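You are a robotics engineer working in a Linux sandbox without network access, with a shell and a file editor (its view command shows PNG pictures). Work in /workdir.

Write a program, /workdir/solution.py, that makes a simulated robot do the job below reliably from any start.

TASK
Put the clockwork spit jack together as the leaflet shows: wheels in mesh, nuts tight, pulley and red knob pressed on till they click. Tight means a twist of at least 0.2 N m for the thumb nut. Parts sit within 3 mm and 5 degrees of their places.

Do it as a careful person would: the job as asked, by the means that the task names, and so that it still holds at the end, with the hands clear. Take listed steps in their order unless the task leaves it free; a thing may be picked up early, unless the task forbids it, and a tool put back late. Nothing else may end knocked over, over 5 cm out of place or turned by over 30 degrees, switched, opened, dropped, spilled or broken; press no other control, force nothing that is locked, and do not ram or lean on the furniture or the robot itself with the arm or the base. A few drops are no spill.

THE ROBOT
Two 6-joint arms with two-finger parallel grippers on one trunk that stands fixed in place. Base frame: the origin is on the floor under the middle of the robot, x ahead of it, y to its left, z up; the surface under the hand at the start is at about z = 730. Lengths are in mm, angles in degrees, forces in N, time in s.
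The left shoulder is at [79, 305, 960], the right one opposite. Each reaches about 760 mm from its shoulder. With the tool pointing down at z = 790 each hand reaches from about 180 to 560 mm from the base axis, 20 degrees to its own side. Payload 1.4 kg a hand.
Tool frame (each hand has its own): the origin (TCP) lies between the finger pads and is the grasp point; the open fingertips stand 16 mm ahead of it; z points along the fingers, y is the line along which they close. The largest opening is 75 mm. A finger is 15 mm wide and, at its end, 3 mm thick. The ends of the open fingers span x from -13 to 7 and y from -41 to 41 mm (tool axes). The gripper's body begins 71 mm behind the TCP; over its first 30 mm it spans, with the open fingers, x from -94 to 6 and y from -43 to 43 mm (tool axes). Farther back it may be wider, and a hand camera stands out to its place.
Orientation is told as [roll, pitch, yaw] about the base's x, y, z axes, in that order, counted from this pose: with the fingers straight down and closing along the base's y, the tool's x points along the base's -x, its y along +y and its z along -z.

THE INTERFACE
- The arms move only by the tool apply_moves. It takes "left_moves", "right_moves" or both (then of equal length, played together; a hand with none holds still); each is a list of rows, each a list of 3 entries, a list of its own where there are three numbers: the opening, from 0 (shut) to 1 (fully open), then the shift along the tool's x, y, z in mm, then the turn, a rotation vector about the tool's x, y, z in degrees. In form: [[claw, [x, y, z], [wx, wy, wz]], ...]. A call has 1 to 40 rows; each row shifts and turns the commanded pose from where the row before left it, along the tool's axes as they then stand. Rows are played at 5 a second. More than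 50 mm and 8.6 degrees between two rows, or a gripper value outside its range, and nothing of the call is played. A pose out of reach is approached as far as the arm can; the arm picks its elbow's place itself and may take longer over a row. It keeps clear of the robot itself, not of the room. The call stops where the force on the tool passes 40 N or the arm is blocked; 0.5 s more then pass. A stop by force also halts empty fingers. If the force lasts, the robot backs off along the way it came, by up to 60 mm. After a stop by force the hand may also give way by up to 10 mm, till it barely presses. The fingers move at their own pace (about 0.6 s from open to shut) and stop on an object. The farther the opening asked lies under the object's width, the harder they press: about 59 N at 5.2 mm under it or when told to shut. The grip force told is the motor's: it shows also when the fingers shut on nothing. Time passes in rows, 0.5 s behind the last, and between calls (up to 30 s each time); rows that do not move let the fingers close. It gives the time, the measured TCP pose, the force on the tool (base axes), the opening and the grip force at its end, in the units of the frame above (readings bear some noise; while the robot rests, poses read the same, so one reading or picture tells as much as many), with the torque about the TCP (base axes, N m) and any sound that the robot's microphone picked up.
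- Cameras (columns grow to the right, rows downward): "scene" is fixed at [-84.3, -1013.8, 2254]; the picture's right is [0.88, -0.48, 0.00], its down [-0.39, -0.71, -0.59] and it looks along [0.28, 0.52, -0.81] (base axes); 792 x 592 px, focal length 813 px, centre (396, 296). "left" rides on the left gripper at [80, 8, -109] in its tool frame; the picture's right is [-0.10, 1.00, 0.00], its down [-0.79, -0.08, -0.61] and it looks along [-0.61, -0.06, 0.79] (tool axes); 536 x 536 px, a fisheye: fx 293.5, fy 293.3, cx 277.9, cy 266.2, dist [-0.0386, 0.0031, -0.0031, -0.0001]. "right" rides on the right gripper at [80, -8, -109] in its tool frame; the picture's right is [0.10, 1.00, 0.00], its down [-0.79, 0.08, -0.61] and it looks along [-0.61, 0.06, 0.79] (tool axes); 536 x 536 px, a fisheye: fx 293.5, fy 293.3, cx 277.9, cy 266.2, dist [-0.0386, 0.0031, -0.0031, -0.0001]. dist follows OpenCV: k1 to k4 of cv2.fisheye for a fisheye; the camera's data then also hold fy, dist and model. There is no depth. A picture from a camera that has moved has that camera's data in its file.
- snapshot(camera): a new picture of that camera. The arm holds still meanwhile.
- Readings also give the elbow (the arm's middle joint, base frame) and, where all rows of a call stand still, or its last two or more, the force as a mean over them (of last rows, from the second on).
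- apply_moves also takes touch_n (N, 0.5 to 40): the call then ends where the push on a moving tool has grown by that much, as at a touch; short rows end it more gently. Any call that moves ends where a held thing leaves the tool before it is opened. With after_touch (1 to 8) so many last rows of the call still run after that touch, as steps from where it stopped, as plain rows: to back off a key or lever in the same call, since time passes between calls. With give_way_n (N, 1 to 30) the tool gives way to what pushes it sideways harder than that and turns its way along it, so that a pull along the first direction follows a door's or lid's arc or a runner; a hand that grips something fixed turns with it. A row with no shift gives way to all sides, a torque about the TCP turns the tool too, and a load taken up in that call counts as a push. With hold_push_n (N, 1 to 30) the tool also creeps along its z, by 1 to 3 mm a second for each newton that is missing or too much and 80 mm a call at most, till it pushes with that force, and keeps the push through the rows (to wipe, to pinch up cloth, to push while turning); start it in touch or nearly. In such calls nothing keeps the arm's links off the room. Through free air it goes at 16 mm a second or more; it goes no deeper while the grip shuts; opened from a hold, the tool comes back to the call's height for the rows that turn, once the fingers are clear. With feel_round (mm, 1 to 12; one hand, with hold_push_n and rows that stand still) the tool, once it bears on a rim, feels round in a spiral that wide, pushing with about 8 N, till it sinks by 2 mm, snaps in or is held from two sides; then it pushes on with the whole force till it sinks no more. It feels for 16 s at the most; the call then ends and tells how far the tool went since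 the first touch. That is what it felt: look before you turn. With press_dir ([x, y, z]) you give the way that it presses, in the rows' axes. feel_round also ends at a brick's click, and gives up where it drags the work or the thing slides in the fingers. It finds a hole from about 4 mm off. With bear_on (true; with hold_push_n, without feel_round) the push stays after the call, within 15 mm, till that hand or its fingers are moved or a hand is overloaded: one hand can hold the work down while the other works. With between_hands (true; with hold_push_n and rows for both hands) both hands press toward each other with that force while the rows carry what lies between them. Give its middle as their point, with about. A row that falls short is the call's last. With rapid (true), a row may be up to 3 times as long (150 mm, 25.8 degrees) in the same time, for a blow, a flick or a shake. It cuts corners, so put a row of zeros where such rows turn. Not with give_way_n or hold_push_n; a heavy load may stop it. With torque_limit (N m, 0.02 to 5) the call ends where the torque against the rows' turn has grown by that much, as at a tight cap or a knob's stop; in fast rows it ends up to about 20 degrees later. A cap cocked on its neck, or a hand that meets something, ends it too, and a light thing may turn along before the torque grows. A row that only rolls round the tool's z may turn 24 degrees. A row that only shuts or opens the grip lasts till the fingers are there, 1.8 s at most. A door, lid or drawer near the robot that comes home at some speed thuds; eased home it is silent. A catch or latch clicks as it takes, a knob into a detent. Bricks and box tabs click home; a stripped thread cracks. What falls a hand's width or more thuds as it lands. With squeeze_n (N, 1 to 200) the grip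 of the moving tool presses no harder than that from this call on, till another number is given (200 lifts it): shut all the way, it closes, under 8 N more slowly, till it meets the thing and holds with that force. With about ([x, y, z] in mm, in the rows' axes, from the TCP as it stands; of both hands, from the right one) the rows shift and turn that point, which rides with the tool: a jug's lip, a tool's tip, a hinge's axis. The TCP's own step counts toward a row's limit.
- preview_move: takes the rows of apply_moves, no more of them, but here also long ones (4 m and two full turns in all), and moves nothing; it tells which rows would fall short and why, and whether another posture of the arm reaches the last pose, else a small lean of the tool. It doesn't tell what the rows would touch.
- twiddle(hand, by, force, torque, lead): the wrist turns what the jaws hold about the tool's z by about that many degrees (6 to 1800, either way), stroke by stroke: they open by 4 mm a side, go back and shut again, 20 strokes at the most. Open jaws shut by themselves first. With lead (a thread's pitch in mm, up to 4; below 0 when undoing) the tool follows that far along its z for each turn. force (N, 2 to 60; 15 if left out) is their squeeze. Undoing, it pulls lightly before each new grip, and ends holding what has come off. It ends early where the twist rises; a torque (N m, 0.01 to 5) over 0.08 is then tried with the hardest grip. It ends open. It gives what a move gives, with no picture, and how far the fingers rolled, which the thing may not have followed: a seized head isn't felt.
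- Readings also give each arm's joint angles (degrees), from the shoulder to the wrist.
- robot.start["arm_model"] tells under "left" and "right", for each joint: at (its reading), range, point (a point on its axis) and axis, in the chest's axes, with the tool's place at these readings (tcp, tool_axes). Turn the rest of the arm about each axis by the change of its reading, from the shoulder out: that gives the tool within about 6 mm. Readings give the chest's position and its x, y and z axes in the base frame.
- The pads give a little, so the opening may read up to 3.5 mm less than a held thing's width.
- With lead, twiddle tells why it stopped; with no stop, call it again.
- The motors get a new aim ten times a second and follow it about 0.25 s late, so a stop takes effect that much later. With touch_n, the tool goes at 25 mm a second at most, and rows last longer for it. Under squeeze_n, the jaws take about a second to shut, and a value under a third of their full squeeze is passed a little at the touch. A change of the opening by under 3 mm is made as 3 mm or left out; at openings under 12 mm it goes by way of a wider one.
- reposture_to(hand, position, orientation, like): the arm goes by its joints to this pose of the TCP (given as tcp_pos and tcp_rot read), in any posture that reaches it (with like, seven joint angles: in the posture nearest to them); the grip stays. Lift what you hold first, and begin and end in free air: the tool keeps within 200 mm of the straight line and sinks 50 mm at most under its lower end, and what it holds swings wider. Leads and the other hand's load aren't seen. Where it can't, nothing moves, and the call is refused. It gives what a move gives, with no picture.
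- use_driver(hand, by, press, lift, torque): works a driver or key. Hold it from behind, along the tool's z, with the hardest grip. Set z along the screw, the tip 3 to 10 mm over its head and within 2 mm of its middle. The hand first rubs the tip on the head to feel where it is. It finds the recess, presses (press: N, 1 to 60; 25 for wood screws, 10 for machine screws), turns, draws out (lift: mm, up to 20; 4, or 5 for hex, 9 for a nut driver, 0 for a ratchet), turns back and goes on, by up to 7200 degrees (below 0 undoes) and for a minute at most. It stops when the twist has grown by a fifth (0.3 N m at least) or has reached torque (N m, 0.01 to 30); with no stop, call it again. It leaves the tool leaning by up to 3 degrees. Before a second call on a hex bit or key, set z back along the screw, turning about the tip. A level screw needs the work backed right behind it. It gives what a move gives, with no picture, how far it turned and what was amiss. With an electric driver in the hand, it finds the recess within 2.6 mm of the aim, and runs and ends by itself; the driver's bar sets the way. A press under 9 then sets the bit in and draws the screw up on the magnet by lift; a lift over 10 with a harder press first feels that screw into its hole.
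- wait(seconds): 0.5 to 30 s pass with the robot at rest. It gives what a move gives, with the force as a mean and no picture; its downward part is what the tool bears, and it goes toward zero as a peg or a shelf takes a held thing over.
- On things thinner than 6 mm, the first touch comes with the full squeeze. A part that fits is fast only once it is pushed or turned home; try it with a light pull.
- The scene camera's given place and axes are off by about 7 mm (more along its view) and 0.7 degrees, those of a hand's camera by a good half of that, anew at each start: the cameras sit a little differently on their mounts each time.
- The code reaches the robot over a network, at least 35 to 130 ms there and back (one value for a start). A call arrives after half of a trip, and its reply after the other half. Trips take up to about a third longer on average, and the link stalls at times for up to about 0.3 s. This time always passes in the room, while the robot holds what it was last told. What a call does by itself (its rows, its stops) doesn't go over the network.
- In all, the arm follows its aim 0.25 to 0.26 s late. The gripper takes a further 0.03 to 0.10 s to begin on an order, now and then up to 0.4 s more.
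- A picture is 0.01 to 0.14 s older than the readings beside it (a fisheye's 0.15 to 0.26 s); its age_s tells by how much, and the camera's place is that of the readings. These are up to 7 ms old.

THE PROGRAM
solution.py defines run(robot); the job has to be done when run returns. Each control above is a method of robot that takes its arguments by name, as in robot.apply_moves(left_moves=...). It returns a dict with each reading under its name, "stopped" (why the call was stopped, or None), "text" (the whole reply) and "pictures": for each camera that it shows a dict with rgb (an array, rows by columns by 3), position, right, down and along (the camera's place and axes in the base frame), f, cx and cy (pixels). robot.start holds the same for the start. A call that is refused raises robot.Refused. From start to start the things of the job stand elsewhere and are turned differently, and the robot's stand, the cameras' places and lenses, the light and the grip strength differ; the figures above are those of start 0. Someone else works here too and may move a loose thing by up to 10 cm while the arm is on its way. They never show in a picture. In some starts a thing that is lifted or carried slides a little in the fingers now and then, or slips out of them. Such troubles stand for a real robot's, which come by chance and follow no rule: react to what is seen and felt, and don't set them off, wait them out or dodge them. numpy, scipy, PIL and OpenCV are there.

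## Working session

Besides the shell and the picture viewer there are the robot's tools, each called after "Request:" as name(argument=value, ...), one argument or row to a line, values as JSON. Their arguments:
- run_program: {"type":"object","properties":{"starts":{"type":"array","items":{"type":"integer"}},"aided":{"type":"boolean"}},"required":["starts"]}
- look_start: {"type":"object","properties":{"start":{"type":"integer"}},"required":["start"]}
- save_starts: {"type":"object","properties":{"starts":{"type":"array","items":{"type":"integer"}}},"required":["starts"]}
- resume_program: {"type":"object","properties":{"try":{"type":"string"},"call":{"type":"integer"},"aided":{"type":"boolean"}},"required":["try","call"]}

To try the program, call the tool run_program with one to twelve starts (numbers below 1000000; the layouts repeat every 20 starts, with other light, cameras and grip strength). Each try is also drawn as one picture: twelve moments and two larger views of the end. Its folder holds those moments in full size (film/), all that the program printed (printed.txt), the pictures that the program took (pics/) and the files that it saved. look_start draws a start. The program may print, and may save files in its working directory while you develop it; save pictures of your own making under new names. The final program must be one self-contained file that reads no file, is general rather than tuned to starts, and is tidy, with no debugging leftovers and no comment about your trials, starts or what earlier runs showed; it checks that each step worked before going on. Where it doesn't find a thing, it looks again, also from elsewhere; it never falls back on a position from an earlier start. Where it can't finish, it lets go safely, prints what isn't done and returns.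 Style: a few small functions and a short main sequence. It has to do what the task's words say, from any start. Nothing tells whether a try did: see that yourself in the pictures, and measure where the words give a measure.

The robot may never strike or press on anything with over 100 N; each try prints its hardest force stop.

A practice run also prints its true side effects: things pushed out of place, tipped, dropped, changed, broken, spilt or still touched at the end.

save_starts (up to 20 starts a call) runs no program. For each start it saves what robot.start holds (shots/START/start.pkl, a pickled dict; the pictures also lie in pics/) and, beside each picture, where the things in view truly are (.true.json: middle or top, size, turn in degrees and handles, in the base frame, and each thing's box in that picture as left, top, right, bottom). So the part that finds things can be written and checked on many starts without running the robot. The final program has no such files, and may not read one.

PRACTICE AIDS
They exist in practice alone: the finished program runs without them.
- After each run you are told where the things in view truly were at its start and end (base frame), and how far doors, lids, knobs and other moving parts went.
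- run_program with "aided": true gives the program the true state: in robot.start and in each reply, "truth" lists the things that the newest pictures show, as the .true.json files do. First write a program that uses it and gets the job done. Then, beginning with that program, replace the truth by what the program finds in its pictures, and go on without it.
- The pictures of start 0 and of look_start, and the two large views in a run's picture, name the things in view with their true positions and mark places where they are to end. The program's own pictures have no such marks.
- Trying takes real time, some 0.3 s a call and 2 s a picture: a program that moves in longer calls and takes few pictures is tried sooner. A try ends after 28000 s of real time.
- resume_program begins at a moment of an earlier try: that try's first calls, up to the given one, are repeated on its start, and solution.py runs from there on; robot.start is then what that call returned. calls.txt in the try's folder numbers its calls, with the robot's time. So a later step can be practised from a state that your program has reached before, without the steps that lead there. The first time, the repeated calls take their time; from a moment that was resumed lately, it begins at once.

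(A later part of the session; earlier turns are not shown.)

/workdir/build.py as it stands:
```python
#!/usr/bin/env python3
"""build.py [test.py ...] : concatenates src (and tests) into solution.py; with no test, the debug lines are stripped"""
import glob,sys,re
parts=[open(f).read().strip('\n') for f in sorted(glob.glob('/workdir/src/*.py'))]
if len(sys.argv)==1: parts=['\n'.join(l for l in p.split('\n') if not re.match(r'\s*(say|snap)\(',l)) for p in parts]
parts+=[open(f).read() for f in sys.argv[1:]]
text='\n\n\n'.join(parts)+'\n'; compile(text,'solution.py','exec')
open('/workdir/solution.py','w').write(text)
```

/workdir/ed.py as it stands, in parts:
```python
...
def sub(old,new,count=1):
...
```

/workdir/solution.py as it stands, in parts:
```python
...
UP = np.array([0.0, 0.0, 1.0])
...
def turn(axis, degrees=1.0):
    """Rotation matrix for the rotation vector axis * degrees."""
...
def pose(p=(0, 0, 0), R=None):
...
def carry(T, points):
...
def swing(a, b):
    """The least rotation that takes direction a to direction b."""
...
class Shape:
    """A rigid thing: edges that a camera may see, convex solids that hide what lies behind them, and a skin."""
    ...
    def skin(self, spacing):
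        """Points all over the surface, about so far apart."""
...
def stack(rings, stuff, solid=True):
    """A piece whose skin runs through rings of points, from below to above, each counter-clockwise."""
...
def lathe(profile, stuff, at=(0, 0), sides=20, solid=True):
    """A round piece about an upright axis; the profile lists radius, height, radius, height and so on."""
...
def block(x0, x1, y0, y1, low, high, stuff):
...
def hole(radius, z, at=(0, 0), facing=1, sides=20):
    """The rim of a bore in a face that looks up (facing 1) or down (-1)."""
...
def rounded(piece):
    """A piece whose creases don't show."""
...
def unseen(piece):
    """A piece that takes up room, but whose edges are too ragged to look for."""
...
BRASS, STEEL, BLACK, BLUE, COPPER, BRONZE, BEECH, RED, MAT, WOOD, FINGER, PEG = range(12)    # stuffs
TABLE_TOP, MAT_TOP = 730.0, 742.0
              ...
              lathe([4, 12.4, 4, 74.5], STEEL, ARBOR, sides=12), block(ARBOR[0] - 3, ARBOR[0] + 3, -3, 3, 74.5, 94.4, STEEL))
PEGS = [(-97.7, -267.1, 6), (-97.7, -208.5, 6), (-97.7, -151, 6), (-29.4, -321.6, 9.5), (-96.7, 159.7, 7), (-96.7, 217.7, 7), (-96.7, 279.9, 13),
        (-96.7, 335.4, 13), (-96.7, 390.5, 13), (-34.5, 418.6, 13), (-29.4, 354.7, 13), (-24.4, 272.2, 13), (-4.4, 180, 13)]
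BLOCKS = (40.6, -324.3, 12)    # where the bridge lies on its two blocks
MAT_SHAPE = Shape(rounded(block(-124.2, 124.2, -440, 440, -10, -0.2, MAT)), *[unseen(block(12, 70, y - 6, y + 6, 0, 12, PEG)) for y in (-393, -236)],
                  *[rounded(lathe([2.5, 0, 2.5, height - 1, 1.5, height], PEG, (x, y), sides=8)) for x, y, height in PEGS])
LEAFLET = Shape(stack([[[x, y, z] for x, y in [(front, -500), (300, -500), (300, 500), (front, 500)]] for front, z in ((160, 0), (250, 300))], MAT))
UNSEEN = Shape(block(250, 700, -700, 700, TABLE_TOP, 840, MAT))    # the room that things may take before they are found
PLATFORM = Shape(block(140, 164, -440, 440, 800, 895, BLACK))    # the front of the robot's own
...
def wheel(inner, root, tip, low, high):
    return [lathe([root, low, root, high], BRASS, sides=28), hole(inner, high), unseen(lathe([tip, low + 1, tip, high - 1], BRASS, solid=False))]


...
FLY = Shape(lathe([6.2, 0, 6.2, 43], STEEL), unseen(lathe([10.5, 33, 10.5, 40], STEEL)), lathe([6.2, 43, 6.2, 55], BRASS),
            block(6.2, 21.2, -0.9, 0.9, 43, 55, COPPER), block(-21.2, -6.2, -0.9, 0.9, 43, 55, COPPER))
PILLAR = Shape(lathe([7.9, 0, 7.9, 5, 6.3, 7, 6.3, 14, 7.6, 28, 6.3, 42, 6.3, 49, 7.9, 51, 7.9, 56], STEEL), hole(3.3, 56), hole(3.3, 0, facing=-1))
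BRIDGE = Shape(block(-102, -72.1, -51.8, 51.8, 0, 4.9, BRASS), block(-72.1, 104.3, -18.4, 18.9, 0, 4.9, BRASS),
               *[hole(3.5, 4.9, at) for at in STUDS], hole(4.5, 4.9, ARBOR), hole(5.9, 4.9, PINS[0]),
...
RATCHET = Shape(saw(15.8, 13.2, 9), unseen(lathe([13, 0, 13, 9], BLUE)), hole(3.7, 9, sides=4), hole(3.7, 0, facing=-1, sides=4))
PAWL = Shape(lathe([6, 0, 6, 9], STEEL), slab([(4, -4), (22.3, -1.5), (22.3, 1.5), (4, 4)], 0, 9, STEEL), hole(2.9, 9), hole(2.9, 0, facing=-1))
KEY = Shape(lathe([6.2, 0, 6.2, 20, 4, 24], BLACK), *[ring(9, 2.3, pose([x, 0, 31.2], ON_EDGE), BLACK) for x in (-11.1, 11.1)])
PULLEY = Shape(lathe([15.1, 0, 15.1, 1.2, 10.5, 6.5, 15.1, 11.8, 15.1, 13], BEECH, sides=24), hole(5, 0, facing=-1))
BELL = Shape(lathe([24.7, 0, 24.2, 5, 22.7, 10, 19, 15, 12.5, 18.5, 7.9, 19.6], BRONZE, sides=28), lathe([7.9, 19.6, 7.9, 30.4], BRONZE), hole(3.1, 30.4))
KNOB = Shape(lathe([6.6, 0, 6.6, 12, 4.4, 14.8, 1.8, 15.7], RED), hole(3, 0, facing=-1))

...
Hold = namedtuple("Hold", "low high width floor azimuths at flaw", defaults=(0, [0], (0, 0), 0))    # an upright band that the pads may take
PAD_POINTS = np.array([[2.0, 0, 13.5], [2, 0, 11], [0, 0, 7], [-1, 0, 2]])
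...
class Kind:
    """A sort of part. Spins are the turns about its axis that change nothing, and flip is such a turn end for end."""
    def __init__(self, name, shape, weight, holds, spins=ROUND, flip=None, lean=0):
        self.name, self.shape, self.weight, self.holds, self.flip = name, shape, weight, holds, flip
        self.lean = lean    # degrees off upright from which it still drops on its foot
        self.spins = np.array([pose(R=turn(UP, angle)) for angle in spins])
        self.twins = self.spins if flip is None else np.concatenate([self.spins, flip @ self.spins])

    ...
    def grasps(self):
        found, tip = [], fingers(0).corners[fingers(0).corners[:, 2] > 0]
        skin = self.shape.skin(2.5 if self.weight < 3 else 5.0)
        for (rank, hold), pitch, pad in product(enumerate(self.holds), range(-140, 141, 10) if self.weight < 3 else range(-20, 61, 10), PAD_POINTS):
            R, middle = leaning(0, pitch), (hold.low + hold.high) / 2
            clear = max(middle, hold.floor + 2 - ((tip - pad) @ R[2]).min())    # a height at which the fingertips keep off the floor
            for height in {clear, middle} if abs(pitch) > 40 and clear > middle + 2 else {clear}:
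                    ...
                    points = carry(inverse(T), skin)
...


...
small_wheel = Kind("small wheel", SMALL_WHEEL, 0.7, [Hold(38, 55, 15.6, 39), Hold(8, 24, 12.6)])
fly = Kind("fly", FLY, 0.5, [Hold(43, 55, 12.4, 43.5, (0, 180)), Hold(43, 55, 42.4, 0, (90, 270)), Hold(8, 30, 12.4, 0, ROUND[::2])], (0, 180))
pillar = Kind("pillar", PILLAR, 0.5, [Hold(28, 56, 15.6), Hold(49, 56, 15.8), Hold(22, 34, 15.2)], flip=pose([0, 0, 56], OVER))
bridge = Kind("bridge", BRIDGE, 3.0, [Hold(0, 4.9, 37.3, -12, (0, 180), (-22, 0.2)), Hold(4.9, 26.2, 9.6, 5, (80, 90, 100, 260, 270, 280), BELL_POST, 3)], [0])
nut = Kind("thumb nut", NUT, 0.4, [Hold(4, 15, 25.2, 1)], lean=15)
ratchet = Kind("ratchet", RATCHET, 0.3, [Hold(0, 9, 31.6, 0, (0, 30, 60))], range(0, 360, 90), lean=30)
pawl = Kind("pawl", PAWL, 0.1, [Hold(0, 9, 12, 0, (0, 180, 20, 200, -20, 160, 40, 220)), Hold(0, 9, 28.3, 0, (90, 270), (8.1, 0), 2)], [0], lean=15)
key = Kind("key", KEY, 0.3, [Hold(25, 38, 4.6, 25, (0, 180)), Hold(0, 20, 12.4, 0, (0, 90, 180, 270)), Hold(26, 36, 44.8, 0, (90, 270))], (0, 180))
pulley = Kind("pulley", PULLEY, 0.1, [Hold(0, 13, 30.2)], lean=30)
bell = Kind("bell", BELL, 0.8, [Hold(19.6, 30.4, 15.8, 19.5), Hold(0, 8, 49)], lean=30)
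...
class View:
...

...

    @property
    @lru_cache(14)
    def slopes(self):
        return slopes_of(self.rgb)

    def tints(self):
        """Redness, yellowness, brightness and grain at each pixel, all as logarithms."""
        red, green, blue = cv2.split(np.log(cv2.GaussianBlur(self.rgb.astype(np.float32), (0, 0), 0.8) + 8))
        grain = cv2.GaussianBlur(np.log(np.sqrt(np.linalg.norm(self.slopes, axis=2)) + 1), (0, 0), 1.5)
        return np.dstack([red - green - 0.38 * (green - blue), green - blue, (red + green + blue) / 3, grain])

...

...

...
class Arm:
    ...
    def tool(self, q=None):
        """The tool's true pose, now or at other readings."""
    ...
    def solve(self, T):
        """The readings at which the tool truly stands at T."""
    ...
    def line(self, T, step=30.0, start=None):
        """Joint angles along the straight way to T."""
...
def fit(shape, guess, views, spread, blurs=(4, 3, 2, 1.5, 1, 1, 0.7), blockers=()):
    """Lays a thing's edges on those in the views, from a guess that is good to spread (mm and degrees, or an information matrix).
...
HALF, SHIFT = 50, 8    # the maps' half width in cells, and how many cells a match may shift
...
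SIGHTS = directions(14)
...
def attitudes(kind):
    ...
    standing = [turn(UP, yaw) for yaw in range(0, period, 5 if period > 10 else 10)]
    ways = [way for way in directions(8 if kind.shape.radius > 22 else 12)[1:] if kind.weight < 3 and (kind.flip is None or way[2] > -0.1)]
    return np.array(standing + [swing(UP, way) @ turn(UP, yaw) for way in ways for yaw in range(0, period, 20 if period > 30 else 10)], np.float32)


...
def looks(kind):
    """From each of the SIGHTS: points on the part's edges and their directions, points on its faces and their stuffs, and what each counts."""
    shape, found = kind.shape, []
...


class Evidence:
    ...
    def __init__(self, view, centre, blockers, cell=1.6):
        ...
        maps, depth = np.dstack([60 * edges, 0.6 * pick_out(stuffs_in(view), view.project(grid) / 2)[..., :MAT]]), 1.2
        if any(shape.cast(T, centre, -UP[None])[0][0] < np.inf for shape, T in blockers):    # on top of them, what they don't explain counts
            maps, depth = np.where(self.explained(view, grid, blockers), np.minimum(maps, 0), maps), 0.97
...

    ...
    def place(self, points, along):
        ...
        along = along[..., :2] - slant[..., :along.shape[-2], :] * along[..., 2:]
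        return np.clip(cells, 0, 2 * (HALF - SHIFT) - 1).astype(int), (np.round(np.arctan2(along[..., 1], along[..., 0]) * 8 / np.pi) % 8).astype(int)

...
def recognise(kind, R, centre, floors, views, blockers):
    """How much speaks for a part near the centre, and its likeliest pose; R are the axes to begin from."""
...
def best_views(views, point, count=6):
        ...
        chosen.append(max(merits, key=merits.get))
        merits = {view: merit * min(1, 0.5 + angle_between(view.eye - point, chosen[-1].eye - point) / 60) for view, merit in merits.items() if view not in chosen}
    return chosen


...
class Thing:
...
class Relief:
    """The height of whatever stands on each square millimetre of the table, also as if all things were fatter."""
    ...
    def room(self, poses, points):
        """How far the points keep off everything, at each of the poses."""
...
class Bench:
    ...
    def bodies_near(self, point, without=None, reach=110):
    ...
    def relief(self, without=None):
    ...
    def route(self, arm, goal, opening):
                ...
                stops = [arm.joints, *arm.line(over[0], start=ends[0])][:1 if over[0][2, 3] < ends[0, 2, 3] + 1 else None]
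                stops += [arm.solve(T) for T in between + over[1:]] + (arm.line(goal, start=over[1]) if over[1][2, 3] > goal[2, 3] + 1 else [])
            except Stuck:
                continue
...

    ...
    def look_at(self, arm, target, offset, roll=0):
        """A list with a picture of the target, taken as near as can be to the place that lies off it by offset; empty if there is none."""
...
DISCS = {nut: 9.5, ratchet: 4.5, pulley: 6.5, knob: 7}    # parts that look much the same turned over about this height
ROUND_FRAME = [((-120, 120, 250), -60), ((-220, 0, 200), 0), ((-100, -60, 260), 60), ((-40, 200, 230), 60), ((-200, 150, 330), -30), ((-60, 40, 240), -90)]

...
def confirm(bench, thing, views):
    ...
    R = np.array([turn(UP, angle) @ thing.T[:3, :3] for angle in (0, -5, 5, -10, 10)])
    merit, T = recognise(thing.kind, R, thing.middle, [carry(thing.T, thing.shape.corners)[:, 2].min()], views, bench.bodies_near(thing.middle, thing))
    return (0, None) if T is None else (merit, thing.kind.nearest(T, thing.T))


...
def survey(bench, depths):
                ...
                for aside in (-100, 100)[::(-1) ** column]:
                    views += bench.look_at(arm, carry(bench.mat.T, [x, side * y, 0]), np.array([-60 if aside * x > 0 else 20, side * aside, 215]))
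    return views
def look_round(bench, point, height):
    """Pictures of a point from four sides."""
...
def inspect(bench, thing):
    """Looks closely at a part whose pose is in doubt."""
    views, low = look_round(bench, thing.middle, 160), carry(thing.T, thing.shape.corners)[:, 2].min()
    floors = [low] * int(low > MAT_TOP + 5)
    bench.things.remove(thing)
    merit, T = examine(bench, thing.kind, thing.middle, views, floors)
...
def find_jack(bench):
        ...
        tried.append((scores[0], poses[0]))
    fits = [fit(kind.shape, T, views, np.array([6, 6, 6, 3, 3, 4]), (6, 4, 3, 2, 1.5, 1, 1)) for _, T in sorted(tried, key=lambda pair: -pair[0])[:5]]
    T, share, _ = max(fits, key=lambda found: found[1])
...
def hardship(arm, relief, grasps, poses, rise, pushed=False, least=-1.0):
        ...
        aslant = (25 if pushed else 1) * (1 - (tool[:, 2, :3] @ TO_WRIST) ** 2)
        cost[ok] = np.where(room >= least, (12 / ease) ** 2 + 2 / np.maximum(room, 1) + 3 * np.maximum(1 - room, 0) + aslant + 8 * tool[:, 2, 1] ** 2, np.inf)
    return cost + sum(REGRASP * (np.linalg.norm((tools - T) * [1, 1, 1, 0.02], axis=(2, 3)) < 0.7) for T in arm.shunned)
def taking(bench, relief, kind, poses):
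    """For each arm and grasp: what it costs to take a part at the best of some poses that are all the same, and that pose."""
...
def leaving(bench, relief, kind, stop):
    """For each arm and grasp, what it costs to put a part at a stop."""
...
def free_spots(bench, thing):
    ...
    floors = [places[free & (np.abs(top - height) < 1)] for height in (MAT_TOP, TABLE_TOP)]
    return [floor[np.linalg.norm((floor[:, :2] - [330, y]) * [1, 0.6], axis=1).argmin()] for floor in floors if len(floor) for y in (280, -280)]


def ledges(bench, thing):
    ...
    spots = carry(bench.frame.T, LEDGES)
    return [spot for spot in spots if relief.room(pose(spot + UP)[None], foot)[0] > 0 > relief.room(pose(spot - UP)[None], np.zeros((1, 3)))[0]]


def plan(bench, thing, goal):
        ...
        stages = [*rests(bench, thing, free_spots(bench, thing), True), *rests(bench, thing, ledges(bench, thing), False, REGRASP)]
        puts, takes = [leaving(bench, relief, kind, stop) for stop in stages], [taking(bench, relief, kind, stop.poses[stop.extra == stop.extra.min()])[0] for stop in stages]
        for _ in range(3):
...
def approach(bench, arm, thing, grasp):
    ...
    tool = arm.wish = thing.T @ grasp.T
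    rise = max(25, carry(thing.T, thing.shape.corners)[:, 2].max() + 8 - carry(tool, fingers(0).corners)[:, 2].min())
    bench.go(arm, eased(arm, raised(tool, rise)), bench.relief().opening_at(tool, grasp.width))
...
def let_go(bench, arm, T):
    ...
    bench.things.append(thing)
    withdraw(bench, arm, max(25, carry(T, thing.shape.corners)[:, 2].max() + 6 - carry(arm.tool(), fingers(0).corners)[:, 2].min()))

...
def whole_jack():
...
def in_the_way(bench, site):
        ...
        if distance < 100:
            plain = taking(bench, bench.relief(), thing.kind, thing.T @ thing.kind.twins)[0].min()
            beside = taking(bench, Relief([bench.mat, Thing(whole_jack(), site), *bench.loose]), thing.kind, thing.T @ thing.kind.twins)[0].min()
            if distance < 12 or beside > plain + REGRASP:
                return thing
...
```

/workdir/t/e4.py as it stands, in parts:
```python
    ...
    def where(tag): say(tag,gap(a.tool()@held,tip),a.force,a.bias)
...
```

```bash
cd /workdir; cp -r src src_048tidy; cat > _e.py <<'EOF'
from ed import *
sub('''PEGS = [(-97.7, -267.1, 6), (-97.7, -208.5, 6), (-97.7, -151, 6), (-29.4, -321.6, 9.5), (-96.7, 159.7, 7), (-96.7, 217.7, 7), (-96.7, 279.9, 13),
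        (-96.7, 335.4, 13), (-96.7, 390.5, 13), (-34.5, 418.6, 13), (-29.4, 354.7, 13), (-24.4, 272.2, 13), (-4.4, 180, 13)]''',
'''PEGS = [(-97.7, -267.1, 6), (-97.7, -208.5, 6), (-97.7, -151, 6), (-29.4, -321.6, 9.5), (-96.7, 159.7, 7), (-96.7, 217.7, 7),
        (-96.7, 279.9, 13), (-96.7, 335.4, 13), (-96.7, 390.5, 13), (-34.5, 418.6, 13), (-29.4, 354.7, 13), (-24.4, 272.2, 13),
        (-4.4, 180, 13)]''')
sub('''MAT_SHAPE = Shape(rounded(block(-124.2, 124.2, -440, 440, -10, -0.2, MAT)), *[unseen(''','''MAT_SHAPE = Shape(rounded(block(-124.2, 124.2, -440, 440, -10, -0.2, MAT)),
                  *[unseen(''')
sub('''LEAFLET = Shape(stack([[[x, y, z] for x, y in [(front, -500), (300, -500), (300, 500), (front, 500)]] for front, z in''','''LEAFLET = Shape(stack([[[x, y, z] for x, y in [(front, -500), (300, -500), (300, 500), (front, 500)]]
                       for front, z in''')
sub('''hole(inner, high), unseen(lathe([tip''','''hole(inner, high),
            unseen(lathe([tip''')
sub('''7.9, 56], STEEL), hole(3.3, 56)''','''7.9, 56], STEEL),
               hole(3.3, 56)''')
sub('''0, 9, STEEL), hole(2.9, 9)''','''0, 9, STEEL),
             hole(2.9, 9)''')
sub('''BRONZE, sides=28), lathe([7.9, 19.6, 7.9, 30.4]''','''BRONZE, sides=28),
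             lathe([7.9, 19.6, 7.9, 30.4]''')
sub('''        skin = self.shape.skin(2.5 if self.weight < 3 else 5.0)
        for (rank, hold), pitch, pad in product(enumerate(self.holds), range(-140, 141, 10) if self.weight < 3 else range(-20, 61, 10), PAD_POINTS):''',
'''        skin, pitches = self.shape.skin(5.0 if self.heavy else 2.5), range(-20, 61, 10) if self.heavy else range(-140, 141, 10)
        for (rank, hold), pitch, pad in product(enumerate(self.holds), pitches, PAD_POINTS):''')
sub('''        self.lean = lean    # degrees''','''        self.heavy = weight >= 3    # such a part is only held from above, and always lies flat
        self.lean = lean    # degrees''')
sub('''fly = Kind("fly", FLY, 0.5, [Hold(43, 55, 12.4, 43.5, (0, 180)), Hold(43, 55, 42.4, 0, (90, 270)), Hold(8''','''fly = Kind("fly", FLY, 0.5, [Hold(43, 55, 12.4, 43.5, (0, 180)), Hold(43, 55, 42.4, 0, (90, 270)),
                             Hold(8''')
sub('''(-22, 0.2)), Hold(4.9''','''(-22, 0.2)),
                                      Hold(4.9''')
sub('''40, 220)), Hold(0, 9, 28.3''','''40, 220)),
                                Hold(0, 9, 28.3''')
sub('''(0, 90, 180, 270)), Hold(26''','''(0, 90, 180, 270)),
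                             Hold(26''')
sub('''if kind.weight < 3 and (kind.flip is None or way[2] > -0.1)]
    return np.array(standing + [swing(UP, way) @ turn(UP, yaw) for way in ways for yaw in range(0, period, 20 if period > 30 else 10)], np.float32)''',
'''if not kind.heavy and (kind.flip is None or way[2] > -0.1)]
    lying = [swing(UP, way) @ turn(UP, yaw) for way in ways for yaw in range(0, period, 20 if period > 30 else 10)]
    return np.array(standing + lying, np.float32)''')
sub('''    """From each of the SIGHTS: points on the part's edges and their directions, points on its faces and their stuffs, and what each counts."""''',
'''    """From each of the SIGHTS: points on a part's edges and faces, the edges' directions, the faces' stuffs, and what each counts."""''')
sub('''    # on top of them, what they don't explain counts''','''    # on top of them, only the unexplained counts''')
sub('''        return np.clip(cells, 0, 2 * (HALF - SHIFT) - 1).astype(int), (np.round(np.arctan2(along[..., 1], along[..., 0]) * 8 / np.pi) % 8).astype(int)''',
'''        ways = np.round(np.arctan2(along[..., 1], along[..., 0]) * 8 / np.pi) % 8
        return np.clip(cells, 0, 2 * (HALF - SHIFT) - 1).astype(int), ways.astype(int)''')
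sub('''chosen[-1].eye - point) / 60) for view, merit''','''chosen[-1].eye - point) / 60)
                  for view, merit''')
sub('''                stops += [arm.solve(T) for T in between + over[1:]] + (arm.line(goal, start=over[1]) if over[1][2, 3] > goal[2, 3] + 1 else [])''',
'''                stops += [arm.solve(T) for T in between + over[1:]]
                stops += arm.line(goal, start=over[1]) if over[1][2, 3] > goal[2, 3] + 1 else []''')
sub('''ROUND_FRAME = [((-120, 120, 250), -60), ((-220, 0, 200), 0), ((-100, -60, 260), 60), ((-40, 200, 230), 60), ((-200, 150, 330), -30), ((-60, 40, 240), -90)]''',
'''ROUND_FRAME = [((-120, 120, 250), -60), ((-220, 0, 200), 0), ((-100, -60, 260), 60),    # places and rolls of the left camera
               ((-40, 200, 230), 60), ((-200, 150, 330), -30), ((-60, 40, 240), -90)]''')
sub('''    merit, T = recognise(thing.kind, R, thing.middle, [carry(thing.T, thing.shape.corners)[:, 2].min()], views, bench.bodies_near(thing.middle, thing))''',
'''    merit, T = recognise(thing.kind, R, thing.middle, [thing.bottom], views, bench.bodies_near(thing.middle, thing))''')
sub('''    @property
    def body(self):''','''    @property
    def bottom(self):
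        return carry(self.T, self.shape.corners)[:, 2].min()

    @property
    def top(self):
        return carry(self.T, self.shape.corners)[:, 2].max()

    @property
    def body(self):''')
sub('''    views, low = look_round(bench, thing.middle, 160), carry(thing.T, thing.shape.corners)[:, 2].min()
    floors = [low] * int(low > MAT_TOP + 5)
''','''    views, floors = look_round(bench, thing.middle, 160), [thing.bottom] * int(thing.bottom > MAT_TOP + 5)
''')
sub('''carry(thing.T, thing.shape.corners)[:, 2].max() + 8 - carry(tool''','''thing.top + 8 - carry(tool''')
sub('''max(25, carry(T, thing.shape.corners)[:, 2].max() + 6 - carry(arm.tool()''','''max(25, thing.top + 6 - carry(arm.tool()''')
sub('''                    views += bench.look_at(arm, carry(bench.mat.T, [x, side * y, 0]), np.array([-60 if aside * x > 0 else 20, side * aside, 215]))''',
'''                    offset = np.array([-60 if aside * x > 0 else 20, side * aside, 215])
                    views += bench.look_at(arm, carry(bench.mat.T, [x, side * y, 0]), offset)''')
sub('''    fits = [fit(kind.shape, T, views, np.array([6, 6, 6, 3, 3, 4]), (6, 4, 3, 2, 1.5, 1, 1)) for _, T in sorted(tried, key=lambda pair: -pair[0])[:5]]''',
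'''    tried.sort(key=lambda pair: -pair[0])
    fits = [fit(kind.shape, T, views, np.array([6, 6, 6, 3, 3, 4]), (6, 4, 3, 2, 1.5, 1, 1)) for _, T in tried[:5]]''')
sub('''        cost[ok] = np.where(room >= least, (12 / ease) ** 2 + 2 / np.maximum(room, 1) + 3 * np.maximum(1 - room, 0) + aslant + 8 * tool[:, 2, 1] ** 2, np.inf)''',
'''        cramped = 2 / np.maximum(room, 1) + 3 * np.maximum(1 - room, 0)
        cost[ok] = np.where(room >= least, (12 / ease) ** 2 + cramped + aslant + 8 * tool[:, 2, 1] ** 2, np.inf)''')
sub('''    return [floor[np.linalg.norm((floor[:, :2] - [330, y]) * [1, 0.6], axis=1).argmin()] for floor''','''    return [floor[np.linalg.norm((floor[:, :2] - [330, y]) * [1, 0.6], axis=1).argmin()]
            for floor''')
sub('''    return [spot for spot in spots if relief.room(pose(spot + UP)''','''    return [spot for spot in spots
            if relief.room(pose(spot + UP)''')
sub('''        puts, takes = [leaving(bench, relief, kind, stop) for stop in stages], [taking(''','''        puts = [leaving(bench, relief, kind, stop) for stop in stages]
        takes = [taking(''')
sub('''            plain = taking(bench, bench.relief(), thing.kind, thing.T @ thing.kind.twins)[0].min()
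            beside = taking(bench, Relief([bench.mat, Thing(whole_jack(), site), *bench.loose]), thing.kind, thing.T @ thing.kind.twins)[0].min()
''','''            reliefs = bench.relief(), Relief([bench.mat, Thing(whole_jack(), site), *bench.loose])
            plain, beside = (taking(bench, relief, thing.kind, thing.T @ thing.kind.twins)[0].min() for relief in reliefs)
''')
EOF
python3 _e.py; awk 'length>140{print FILENAME":"FNR": "$0}' src/* | grep -vE ":\s+(say|snap)\("; grep -n "\.move(" src/* | cut -c1-200; python3 build.py && python3 lint.py; wc solution.py; cat dry.py | head -40
```

```text
src/60_bench.py:188:                arm.move(eased(arm, raised(arm.tool(), rise)), 10)
src/70_handle.py:56:    arm.move(raised(beside, 14), 8)
src/70_handle.py:57:    if np.linalg.norm(arm.settle(raised(beside, 12), 1.5)) > 8 or arm.move(beside, 4) or np.linalg.norm(arm.settle(tool, 1.5, tries=3)) > 5:
src/70_handle.py:67:        arm.move(eased(arm, raised(tool, bench.relief().rise(*thing.body))), 6)
src/70_handle.py:73:    arm.move(pose(offset) @ goal @ inverse(arm.held), step)
src/70_handle.py:81:        arm.move(eased(arm, pose(-12 * unit(arm.tool()[:3, 2] * [1, 1, 0])) @ arm.tool()), 3)
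src/70_handle.py:82:        arm.move(eased(arm, arm.tool() @ pose([0, 0, -20])), 6)
src/70_handle.py:83:    arm.move(eased(arm, raised(arm.tool(), rise)), 6)
src/70_handle.py:129:            arm.move(eased(arm, raised(arm.tool(), bench.relief().rise(thing.shape, arm.part))), 6)
src/70_handle.py:135:            arm.move(eased(arm, raised(arm.tool(), TABLE_TOP - carry(arm.part, thing.shape.corners)[:, 2].min())), 5, touch_n=6)
src/75_seat.py:208:    arm.move(poses[len(poses) // 2], 4)
src/75_seat.py:221:            arm.move(raised(arm.tool(), 30), 6)
src/75_seat.py:225:    arm.move(raised(arm.tool(), 30), 6)
lines 2080 longest [140, 140, 140, 140, 140] over 140: 0 longest fn [(22, 'unload'), (24, 'get_bearings'), (24, 'tap_in'), (27, 'calibrate'), (27, 'route'), (30, 'screw_down')]
  2080  14956 113366 solution.py
"""planner dry run on stored stock"""
from dev import *
import dev,time,sys
def dry(n):
    A,V,F,M,th=cached(n); B=Bench.__new__(Bench); B.arms=list(A.values()); B.mat=Thing(MAT_SHAPE,M); B.frame=Thing(FRAME,F,frame); B.known=(None,None); B.lost={}; B.in_vain=0
    B.things=[B.frame]+[Thing(K[k].shape,T,K[k]) for k,T in pickle.load(open(f'v/S{n}.pkl','rb')) if k!='frame']
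    for t in B.things: t.T=raised(t.T,max(0,TABLE_TOP-carry(t.T,t.shape.corners)[:,2].min()))
    out=[]; t0=time.time()
    def fetch(choose,goal):
        txt=''
        for it in range(5):
            thing=choose(); tilt=round(angle_between(thing.T[:3,2],UP))
            arm,grasp,stops=plan(B,thing,goal)
            c=hardship(arm,B.relief(),[grasp],thing.T[None],25)[0,0]
            B.things.remove(thing); arm.thing,arm.held,arm.width=thing,inverse(grasp.T),grasp.width-1
            stop,end=next_stop(B,arm,stops); c2=hardship(arm,B.relief(),[grasp],end[None],stop.rise,stop.final)[0,0]
            txt+=f"T{tilt}{arm.side[0]}:{c:.0f}/{c2:.0f}{'^'*int(not stop.final and end[2,3]>790)} "
            arm.thing=None; thing.T=end if stop.final or not upright(end,thing.kind.lean+1) else level(end,carry(end,thing.shape.corners)[:,2].min()); B.things.append(thing)
            if stop is goal:
                if it or c+c2>5: out.append(thing.kind.name+' '+txt)
                return thing
        raise Stuck('no end '+txt)
    site=choose_site(B); out.append(f'site {site[:2,3]}')
    try:
        while thing:=in_the_way(B,site):
            stops=list(rests(B,thing,free_spots(B,thing),False))
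            aside=Stop(np.concatenate([s.poses for s in stops]),np.concatenate([s.extra for s in stops]),25,False)
            out.append('aside '+thing.kind.name); fetch(lambda:thing,aside)
        yaws = np.arange(0, 360, 15); poses = np.array([site @ pose(R=turn(UP, yaw)) for yaw in yaws])
        free = (B.relief(B.frame).room(poses, FRAME.skin(6.0)) > 4) | (yaws % 180 == 0)
        goal = Stop(poses[free], np.where(yaws % 180, 3 * REGRASP + np.abs(wrap(yaws, 180)) / 10, yaws / 90)[free], 45, False)
        for _ in range(3):
            if min(frame.apart(B.frame.T, T) @ np.array([1, 4]) for T in poses[::12]) > 40: fetch(lambda:B.frame,goal); out.append(f'yaw {heading(B.frame.T[:3,0]):.0f}')
    except Stuck as e: out.append('STUCK '+str(e)); B.frame.T=site
    for seat in SEATS:
        try:
            thing=fetch(lambda:part_for(B,seat),seat_stop(B,seat)); thing.seat=seat
            if seat.kind is nut:
                L=max(len(sweep(B,a,thing)) for a in B.arms)
                if L<20: out.append(f'sweep {L}')
```

```bash
cd /workdir; grep -h "TROUBLE" runs/04[2-7]*/log.txt | sed -E 's/^\[[0-9]+\] ## //' | sed -E 's/\[.*//' | sort | uniq -c | sort -rn; df -h /workdir | tail -1; free -m
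```

```text
      7 TROUBLE travel 
      7 TROUBLE the pillar sits too high
      6 TROUBLE the thumb nut isn't where it was
      6 TROUBLE the thumb nut has slipped out of the fingers
      6 TROUBLE the frame isn't where it was
      4 TROUBLE no grasp brings the fly to its place
      3 TROUBLE the spring barrel isn't where it was
      3 TROUBLE the small wheel sits too high
      3 TROUBLE the ratchet sits too high
      3 TROUBLE the pillar isn't where it was
      3 TROUBLE the pillar has slipped out of the fingers
      3 TROUBLE the fingers don't get round the large wheel
      3 TROUBLE the bridge sits too high
      3 TROUBLE the bell isn't where it was
      3 TROUBLE the bell has slipped out of the fingers
      3 TROUBLE a key is nowhere to be seen
      2 TROUBLE the small wheel isn't where it was
      2 TROUBLE the red knob isn't where it was
      2 TROUBLE the ratchet isn't where it was
      2 TROUBLE the ratchet has slipped out of the fingers
      2 TROUBLE the pawl isn't where it was
      2 TROUBLE the pawl has slipped out of the fingers
      2 TROUBLE the large wheel sits too high
      2 TROUBLE the key sits too high
      2 TROUBLE the key isn't where it was
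      2 TROUBLE the fly sits too high
      2 TROUBLE the fly isn't where it was
      2 TROUBLE the fingers don't get round the pawl
      2 TROUBLE a pose is out of reach
      1 TROUBLE there is no free way for the hand
      1 TROUBLE the spring barrel sits too high
      1 TROUBLE the spring barrel has slipped out of the fingers
      1 TROUBLE the small wheel has slipped out of the fingers
      1 TROUBLE the pulley doesn't click
      1 TROUBLE the pillar doesn't go home
      1 TROUBLE the pawl sits too high
      1 TROUBLE the large wheel has slipped out of the fingers
      1 TROUBLE the fingers missed the thumb nut
      1 TROUBLE the fingers missed the fly
      1 TROUBLE the fingers don't get round the bridge
      1 TROUBLE the fingers don't get round the bell
      1 TROUBLE the bridge doesn't go home
      1 TROUBLE the bell sits too high
/dev/vda        252G  9.0G   73G  11% /
               total        used        free      shared  buff/cache   available
Mem:            3984         349        3667          13         183        3634
Swap:              0           0           0
```

```bash
cd /workdir; grep -H "frame isn't where" runs/04[2-7]*/log.txt | cut -c1-120; ls runs/047_start20 | grep -v '^x0' | head -30
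```

```text
runs/043_start34/log.txt:[165] ## TROUBLE the frame isn't where it was
runs/046_start25/log.txt:[476] ## TROUBLE the frame isn't where it was
runs/046_start36/log.txt:[1367] ## TROUBLE the frame isn't where it was
runs/046_start36/log.txt:[1399] ## TROUBLE the frame isn't where it was
runs/046_start36/log.txt:[1432] ## TROUBLE the frame isn't where it was
runs/047_start20/log.txt:[190] ## TROUBLE the frame isn't where it was
arm.pk
bring_frame.pk
calls.txt
film
film.png
log.txt
pics
printed.txt
s0.pk
s1.pk
s10.pk
s11.pk
s12.pk
s13.pk
s14.pk
s15.pk
s16.pk
s2.pk
s3.pk
s4.pk
s5.pk
s6.pk
s7.pk
s8.pk
s9.pk
solution.py
views.pk
x1036_inspect.jpg
x1039_pick.jpg
x1047_hand.jpg
```

```bash
cd /workdir; export OMP_NUM_THREADS=1 OPENBLAS_NUM_THREADS=1; timeout 500 python3 dry.py 11 2>&1 | tail -5 | cut -c1-600; python3 build.py t/common.py
```

```text
11 22s site [310.   0.] | yaw -91 | small wheel T0l:1/6  | bridge T0r:1/0 T0r:1/0  | pawl T15l:2/5  | key T101r:1/1 T101l:3/8^ T0l:1/0 
```

Request:
run_program(
  starts=[40,42,47,58,59,43],
)

```text
start 40: the program ran to its end; ended at 2407 s after 1164 calls; force stops 0; side effects: none; picture: runs/049_start40/film.png
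truly, at the start (base frame, mm): jack frame middle [506.0, -123.0, 790.0], turned -90.0 degrees; spring barrel middle [534.0, 59.0, 769.0], turned 95.0 degrees; large wheel middle [504.0, 150.0, 777.0], turned 170.0 degrees; small wheel middle [356.0, 267.0, 757.0], turned 138.0 degrees; fan fly middle [454.0, 313.0, 769.0], turned -59.0 degrees; steel pillar middle [509.0, 269.0, 770.0], turned 65.0 degrees; steel pillar middle [563.0, 271.0, 770.0], turned -155.0 degrees; steel pillar middle [336.0, 195.0, 737.0], turned -91.0 degrees; brass bridge middle [534.0, -449.0, 776.0], turned -90.0 degrees; ratchet middle [365.0, 27.0, 745.0], turned -48.0 degrees; steel pawl middle [442.0, 158.0, 746.0], turned -13.0 degrees; winding key middle [413.0, -364.0, 763.0], turned -173.0 degrees; bronze bell middle [466.0, -293.0, 757.0], turned -90.0 degrees; thumb nut middle [378.0, -236.0, 749.0], turned -47.0 degrees; thumb nut middle [384.0, -552.0, 749.0], turned -147.0 degrees; thumb nut middle [394.0, -105.0, 749.0], turned 161.0 degrees
truly, at the end (base frame, mm): jack frame middle [290.0, 30.0, 778.0], turned -89.0 degrees; spring barrel middle [289.0, 83.0, 771.0], turned 25.0 degrees; large wheel middle [299.0, 43.0, 779.0], turned 121.0 degrees; small wheel middle [284.0, 11.0, 770.0], turned 38.0 degrees; steel pillar middle [248.0, 117.0, 771.0], turned -13.0 degrees; steel pillar middle [292.0, -60.0, 771.0], turned 100.0 degrees; steel pillar middle [328.0, 119.0, 771.0], turned -102.0 degrees; brass bridge middle [290.0, 29.0, 821.0], turned -89.0 degrees; ratchet middle [289.0, 83.0, 808.0], turned -88.0 degrees; steel pawl middle [278.0, 103.0, 808.0], turned -114.0 degrees; winding key middle [289.0, 83.0, 834.0], turned -88.0 degrees; bronze bell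 middle [291.0, -14.0, 823.0], turned -39.0 degrees; thumb nut middle [248.0, 117.0, 811.0], turned 25.0 degrees; thumb nut middle [292.0, -60.0, 811.0], turned -71.0 degrees; thumb nut middle [328.0, 119.0, 811.0], turned 87.0 degrees; boxwood pulley middle [299.0, 43.0, 812.0], turned -119.0 degrees
Trying again, as the ratchet isn't where it was.

start 42: the program ran to its end; ended at 2362 s after 1113 calls; force stops 0; side effects: none; picture: runs/049_start42/film.png
truly, at the start (base frame, mm): jack frame middle [556.0, 27.0, 790.0], turned -90.0 degrees; spring barrel middle [616.0, 216.0, 769.0], turned -46.0 degrees; large wheel middle [519.0, 297.0, 777.0], turned -90.0 degrees; small wheel middle [420.0, 345.0, 769.0], turned -72.0 degrees; fan fly middle [461.0, 243.0, 769.0], turned -71.0 degrees; steel pillar middle [456.0, 93.0, 770.0], turned -90.0 degrees; steel pillar middle [609.0, 309.0, 770.0], turned -137.0 degrees; steel pillar middle [385.0, 248.0, 737.0], turned 93.0 degrees; brass bridge middle [584.0, -299.0, 776.0], turned -90.0 degrees; ratchet middle [422.0, 462.0, 746.0], turned 139.0 degrees; steel pawl middle [426.0, 61.0, 746.0], turned 9.0 degrees; winding key middle [467.0, -297.0, 763.0], turned -143.0 degrees; bronze bell middle [516.0, -143.0, 757.0], turned -90.0 degrees; thumb nut middle [407.0, 1.0, 740.0], turned 162.0 degrees; thumb nut middle [411.0, -421.0, 740.0], turned 48.0 degrees; thumb nut middle [444.0, -196.0, 751.0], turned 160.0 degrees
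truly, at the end (base frame, mm): jack frame middle [288.0, -1.0, 778.0], turned -90.0 degrees; spring barrel middle [288.0, 51.0, 771.0], turned -121.0 degrees; large wheel middle [297.0, 11.0, 779.0], turned -157.0 degrees; small wheel middle [280.0, -20.0, 770.0], turned -170.0 degrees; steel pillar middle [328.0, 87.0, 771.0], turned -106.0 degrees; steel pillar middle [288.0, -91.0, 771.0], turned 123.0 degrees; steel pillar middle [248.0, 87.0, 771.0], turned 87.0 degrees; brass bridge middle [288.0, -3.0, 821.0], turned -90.0 degrees; ratchet middle [288.0, 52.0, 808.0], turned 91.0 degrees; steel pawl middle [276.0, 72.0, 808.0], turned -116.0 degrees; winding key middle [288.0, 51.0, 834.0], turned -89.0 degrees; bronze bell middle [288.0, -46.0, 823.0], turned -59.0 degrees; thumb nut middle [328.0, 87.0, 811.0], turned 145.0 degrees; thumb nut middle [288.0, -91.0, 811.0], turned 37.0 degrees; thumb nut middle [248.0, 87.0, 811.0], turned 137.0 degrees; boxwood pulley middle [297.0, 11.0, 812.0], turned 167.0 degrees

start 47: the program ran to its end; ended at 2235 s after 1038 calls; force stops 0; side effects: none; picture: runs/049_start47/film.png
truly, at the start (base frame, mm): jack frame middle [641.0, -74.0, 790.0], turned 88.0 degrees; spring barrel middle [673.0, 123.0, 769.0], turned -6.0 degrees; large wheel middle [483.0, 195.0, 777.0], turned 94.0 degrees; small wheel middle [650.0, 276.0, 769.0], turned 128.0 degrees; fan fly middle [470.0, 340.0, 769.0], turned 171.0 degrees; steel pillar middle [646.0, 216.0, 770.0], turned -46.0 degrees; steel pillar middle [572.0, 290.0, 770.0], turned 47.0 degrees; steel pillar middle [466.0, 3.0, 770.0], turned 78.0 degrees; brass bridge middle [625.0, -407.0, 776.0], turned -90.0 degrees; ratchet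 middle [521.0, 292.0, 746.0], turned 101.0 degrees; steel pawl middle [485.0, -44.0, 746.0], turned 125.0 degrees; winding key middle [544.0, -152.0, 763.0], turned 94.0 degrees; bronze bell middle [476.0, -118.0, 757.0], turned -41.0 degrees; thumb nut middle [445.0, -274.0, 743.0], turned -87.0 degrees; thumb nut middle [539.0, -42.0, 749.0], turned -178.0 degrees; thumb nut middle [478.0, -220.0, 749.0], turned 28.0 degrees
truly, at the end (base frame, mm): jack frame middle [319.0, 2.0, 778.0], turned -90.0 degrees; spring barrel middle [318.0, 55.0, 771.0], turned -47.0 degrees; large wheel middle [328.0, 16.0, 779.0], turned 22.0 degrees; small wheel middle [312.0, -16.0, 770.0], turned 8.0 degrees; steel pillar middle [319.0, -87.0, 771.0], turned -167.0 degrees; steel pillar middle [278.0, 91.0, 771.0], turned -26.0 degrees; steel pillar middle [359.0, 91.0, 771.0], turned 27.0 degrees; brass bridge middle [319.0, 2.0, 821.0], turned -90.0 degrees; ratchet middle [319.0, 56.0, 808.0], turned 1.0 degrees; steel pawl middle [307.0, 76.0, 808.0], turned -116.0 degrees; winding key middle [318.0, 56.0, 834.0], turned 91.0 degrees; bronze bell middle [319.0, -41.0, 823.0], turned -12.0 degrees; thumb nut middle [319.0, -88.0, 811.0], turned -137.0 degrees; thumb nut middle [358.0, 91.0, 811.0], turned 114.0 degrees; thumb nut middle [278.0, 90.0, 811.0], turned 105.0 degrees; boxwood pulley middle [328.0, 16.0, 812.0], turned -170.0 degrees

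start 58: the program ran to its end; ended at 2355 s after 1127 calls; force stops 0; side effects: none; picture: runs/049_start58/film.png
truly, at the start (base frame, mm): jack frame middle [556.0, -73.0, 790.0], turned -90.0 degrees; spring barrel middle [598.0, 121.0, 769.0], turned -154.0 degrees; large wheel middle [607.0, 221.0, 777.0], turned -147.0 degrees; small wheel middle [497.0, 73.0, 769.0], turned -86.0 degrees; fan fly middle [577.0, 338.0, 769.0], turned -33.0 degrees; steel pillar middle [536.0, 287.0, 770.0], turned -84.0 degrees; steel pillar middle [551.0, 380.0, 758.0], turned 100.0 degrees; steel pillar middle [501.0, 336.0, 770.0], turned -118.0 degrees; brass bridge middle [584.0, -399.0, 776.0], turned -90.0 degrees; ratchet middle [429.0, 114.0, 746.0], turned -42.0 degrees; steel pawl middle [462.0, -142.0, 746.0], turned -113.0 degrees; winding key middle [455.0, -545.0, 736.0], turned 179.0 degrees; bronze bell middle [516.0, -243.0, 757.0], turned -90.0 degrees; thumb nut middle [458.0, -277.0, 752.0], turned -149.0 degrees; thumb nut middle [453.0, -408.0, 749.0], turned -178.0 degrees; thumb nut middle [446.0, -341.0, 749.0], turned -90.0 degrees
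truly, at the end (base frame, mm): jack frame middle [297.0, -21.0, 778.0], turned -89.0 degrees; spring barrel middle [297.0, 32.0, 771.0], turned 151.0 degrees; large wheel middle [306.0, -7.0, 779.0], turned 148.0 degrees; small wheel middle [290.0, -39.0, 770.0], turned -164.0 degrees; steel pillar middle [336.0, 69.0, 771.0], turned -130.0 degrees; steel pillar middle [299.0, -110.0, 771.0], turned 64.0 degrees; steel pillar middle [256.0, 67.0, 771.0], turned 147.0 degrees; brass bridge middle [297.0, -21.0, 821.0], turned -89.0 degrees; ratchet middle [296.0, 32.0, 808.0], turned -88.0 degrees; steel pawl middle [284.0, 52.0, 808.0], turned -115.0 degrees; winding key middle [296.0, 33.0, 834.0], turned -89.0 degrees; bronze bell middle [298.0, -64.0, 823.0], turned -57.0 degrees; thumb nut middle [336.0, 68.0, 811.0], turned 90.0 degrees; thumb nut middle [299.0, -111.0, 811.0], turned -178.0 degrees; thumb nut middle [256.0, 67.0, 811.0], turned -61.0 degrees; boxwood pulley middle [306.0, -7.0, 812.0], turned 19.0 degrees
Trying again, as the large wheel isn't where it was.
Trying again, as the large wheel isn't where it was.

start 59: the program ran to its end; ended at 2427 s after 1162 calls; force stops 0; side effects: none; picture: runs/049_start59/film.png
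truly, at the start (base frame, mm): jack frame middle [556.0, -23.0, 790.0], turned -90.0 degrees; spring barrel middle [539.0, 155.0, 769.0], turned -90.0 degrees; large wheel middle [466.0, 368.0, 777.0], turned -92.0 degrees; small wheel middle [576.0, 326.0, 769.0], turned -116.0 degrees; fan fly middle [597.0, 402.0, 769.0], turned 36.0 degrees; steel pillar middle [602.0, 202.0, 770.0], turned -91.0 degrees; steel pillar middle [456.0, 218.0, 770.0], turned 143.0 degrees; steel pillar middle [475.0, 426.0, 758.0], turned 175.0 degrees; brass bridge middle [584.0, -349.0, 776.0], turned -90.0 degrees; ratchet middle [442.0, 163.0, 746.0], turned 137.0 degrees; steel pawl middle [432.0, 33.0, 746.0], turned -44.0 degrees; winding key middle [461.0, -450.0, 763.0], turned 155.0 degrees; bronze bell middle [478.0, -347.0, 757.0], turned -98.0 degrees; thumb nut middle [428.0, -226.0, 749.0], turned 2.0 degrees; thumb nut middle [423.0, -129.0, 749.0], turned 166.0 degrees; thumb nut middle [409.0, -28.0, 742.0], turned 136.0 degrees
truly, at the end (base frame, mm): jack frame middle [294.0, 0.0, 778.0], turned -92.0 degrees; spring barrel middle [295.0, 53.0, 771.0], turned -94.0 degrees; large wheel middle [303.0, 12.0, 779.0], turned 180.0 degrees; small wheel middle [286.0, -18.0, 770.0], turned 130.0 degrees; steel pillar middle [257.0, 89.0, 771.0], turned 178.0 degrees; steel pillar middle [336.0, 86.0, 771.0], turned 107.0 degrees; steel pillar middle [291.0, -90.0, 771.0], turned 95.0 degrees; brass bridge middle [294.0, -1.0, 821.0], turned -92.0 degrees; ratchet middle [296.0, 53.0, 808.0], turned 88.0 degrees; steel pawl middle [284.0, 73.0, 808.0], turned -115.0 degrees; winding key middle [295.0, 53.0, 834.0], turned -92.0 degrees; bronze bell middle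 [293.0, -45.0, 823.0], turned -40.0 degrees; thumb nut middle [291.0, -90.0, 811.0], turned 64.0 degrees; thumb nut middle [257.0, 89.0, 811.0], turned -90.0 degrees; thumb nut middle [336.0, 86.0, 811.0], turned -119.0 degrees; boxwood pulley middle [303.0, 12.0, 812.0], turned -140.0 degrees
Trying again, as the frame isn't where it was.
Trying again, as the frame has slipped out of the fingers.
Trying again, as the fingers don't get round the bridge.
Trying again, as the thumb nut has slipped out of the fingers.

start 43: the program ran to its end; ended at 2593 s after 1230 calls; force stops 0; side effects: none; picture: runs/049_start43/film.png
truly, at the start (base frame, mm): jack frame middle [506.0, -23.0, 790.0], turned -90.0 degrees; spring barrel middle [519.0, 151.0, 769.0], turned 139.0 degrees; large wheel middle [443.0, 257.0, 777.0], turned -45.0 degrees; small wheel middle [444.0, 337.0, 769.0], turned -180.0 degrees; fan fly middle [542.0, 409.0, 769.0], turned -144.0 degrees; steel pillar middle [519.0, 352.0, 770.0], turned -171.0 degrees; steel pillar middle [563.0, 225.0, 770.0], turned 158.0 degrees; steel pillar middle [326.0, 278.0, 737.0], turned -88.0 degrees; brass bridge middle [534.0, -349.0, 776.0], turned -90.0 degrees; ratchet middle [356.0, 337.0, 741.0], turned -74.0 degrees; steel pawl middle [385.0, 407.0, 746.0], turned -30.0 degrees; winding key middle [379.0, -233.0, 763.0], turned -82.0 degrees; bronze bell middle [389.0, -47.0, 757.0], turned 131.0 degrees; thumb nut middle [455.0, -371.0, 749.0], turned -10.0 degrees; thumb nut middle [380.0, 52.0, 749.0], turned 75.0 degrees; thumb nut middle [453.0, -499.0, 737.0], turned -103.0 degrees
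truly, at the end (base frame, mm): jack frame middle [289.0, -6.0, 778.0], turned -90.0 degrees; spring barrel middle [289.0, 47.0, 771.0], turned 41.0 degrees; large wheel middle [298.0, 7.0, 779.0], turned -101.0 degrees; small wheel middle [282.0, -24.0, 770.0], turned 74.0 degrees; steel pillar middle [289.0, -96.0, 771.0], turned 40.0 degrees; steel pillar middle [248.0, 82.0, 771.0], turned 100.0 degrees; steel pillar middle [328.0, 82.0, 771.0], turned 99.0 degrees; brass bridge middle [289.0, -7.0, 821.0], turned -90.0 degrees; ratchet middle [288.0, 47.0, 808.0], turned -179.0 degrees; steel pawl middle [278.0, 67.0, 808.0], turned -113.0 degrees; winding key middle [288.0, 47.0, 834.0], turned -89.0 degrees; bronze bell middle [288.0, -50.0, 823.0], turned 142.0 degrees; thumb nut middle [248.0, 82.0, 811.0], turned 29.0 degrees; thumb nut middle [328.0, 82.0, 811.0], turned 75.0 degrees; thumb nut middle [289.0, -96.0, 811.0], turned -121.0 degrees; boxwood pulley middle [298.0, 7.0, 812.0], turned -133.0 degrees
```

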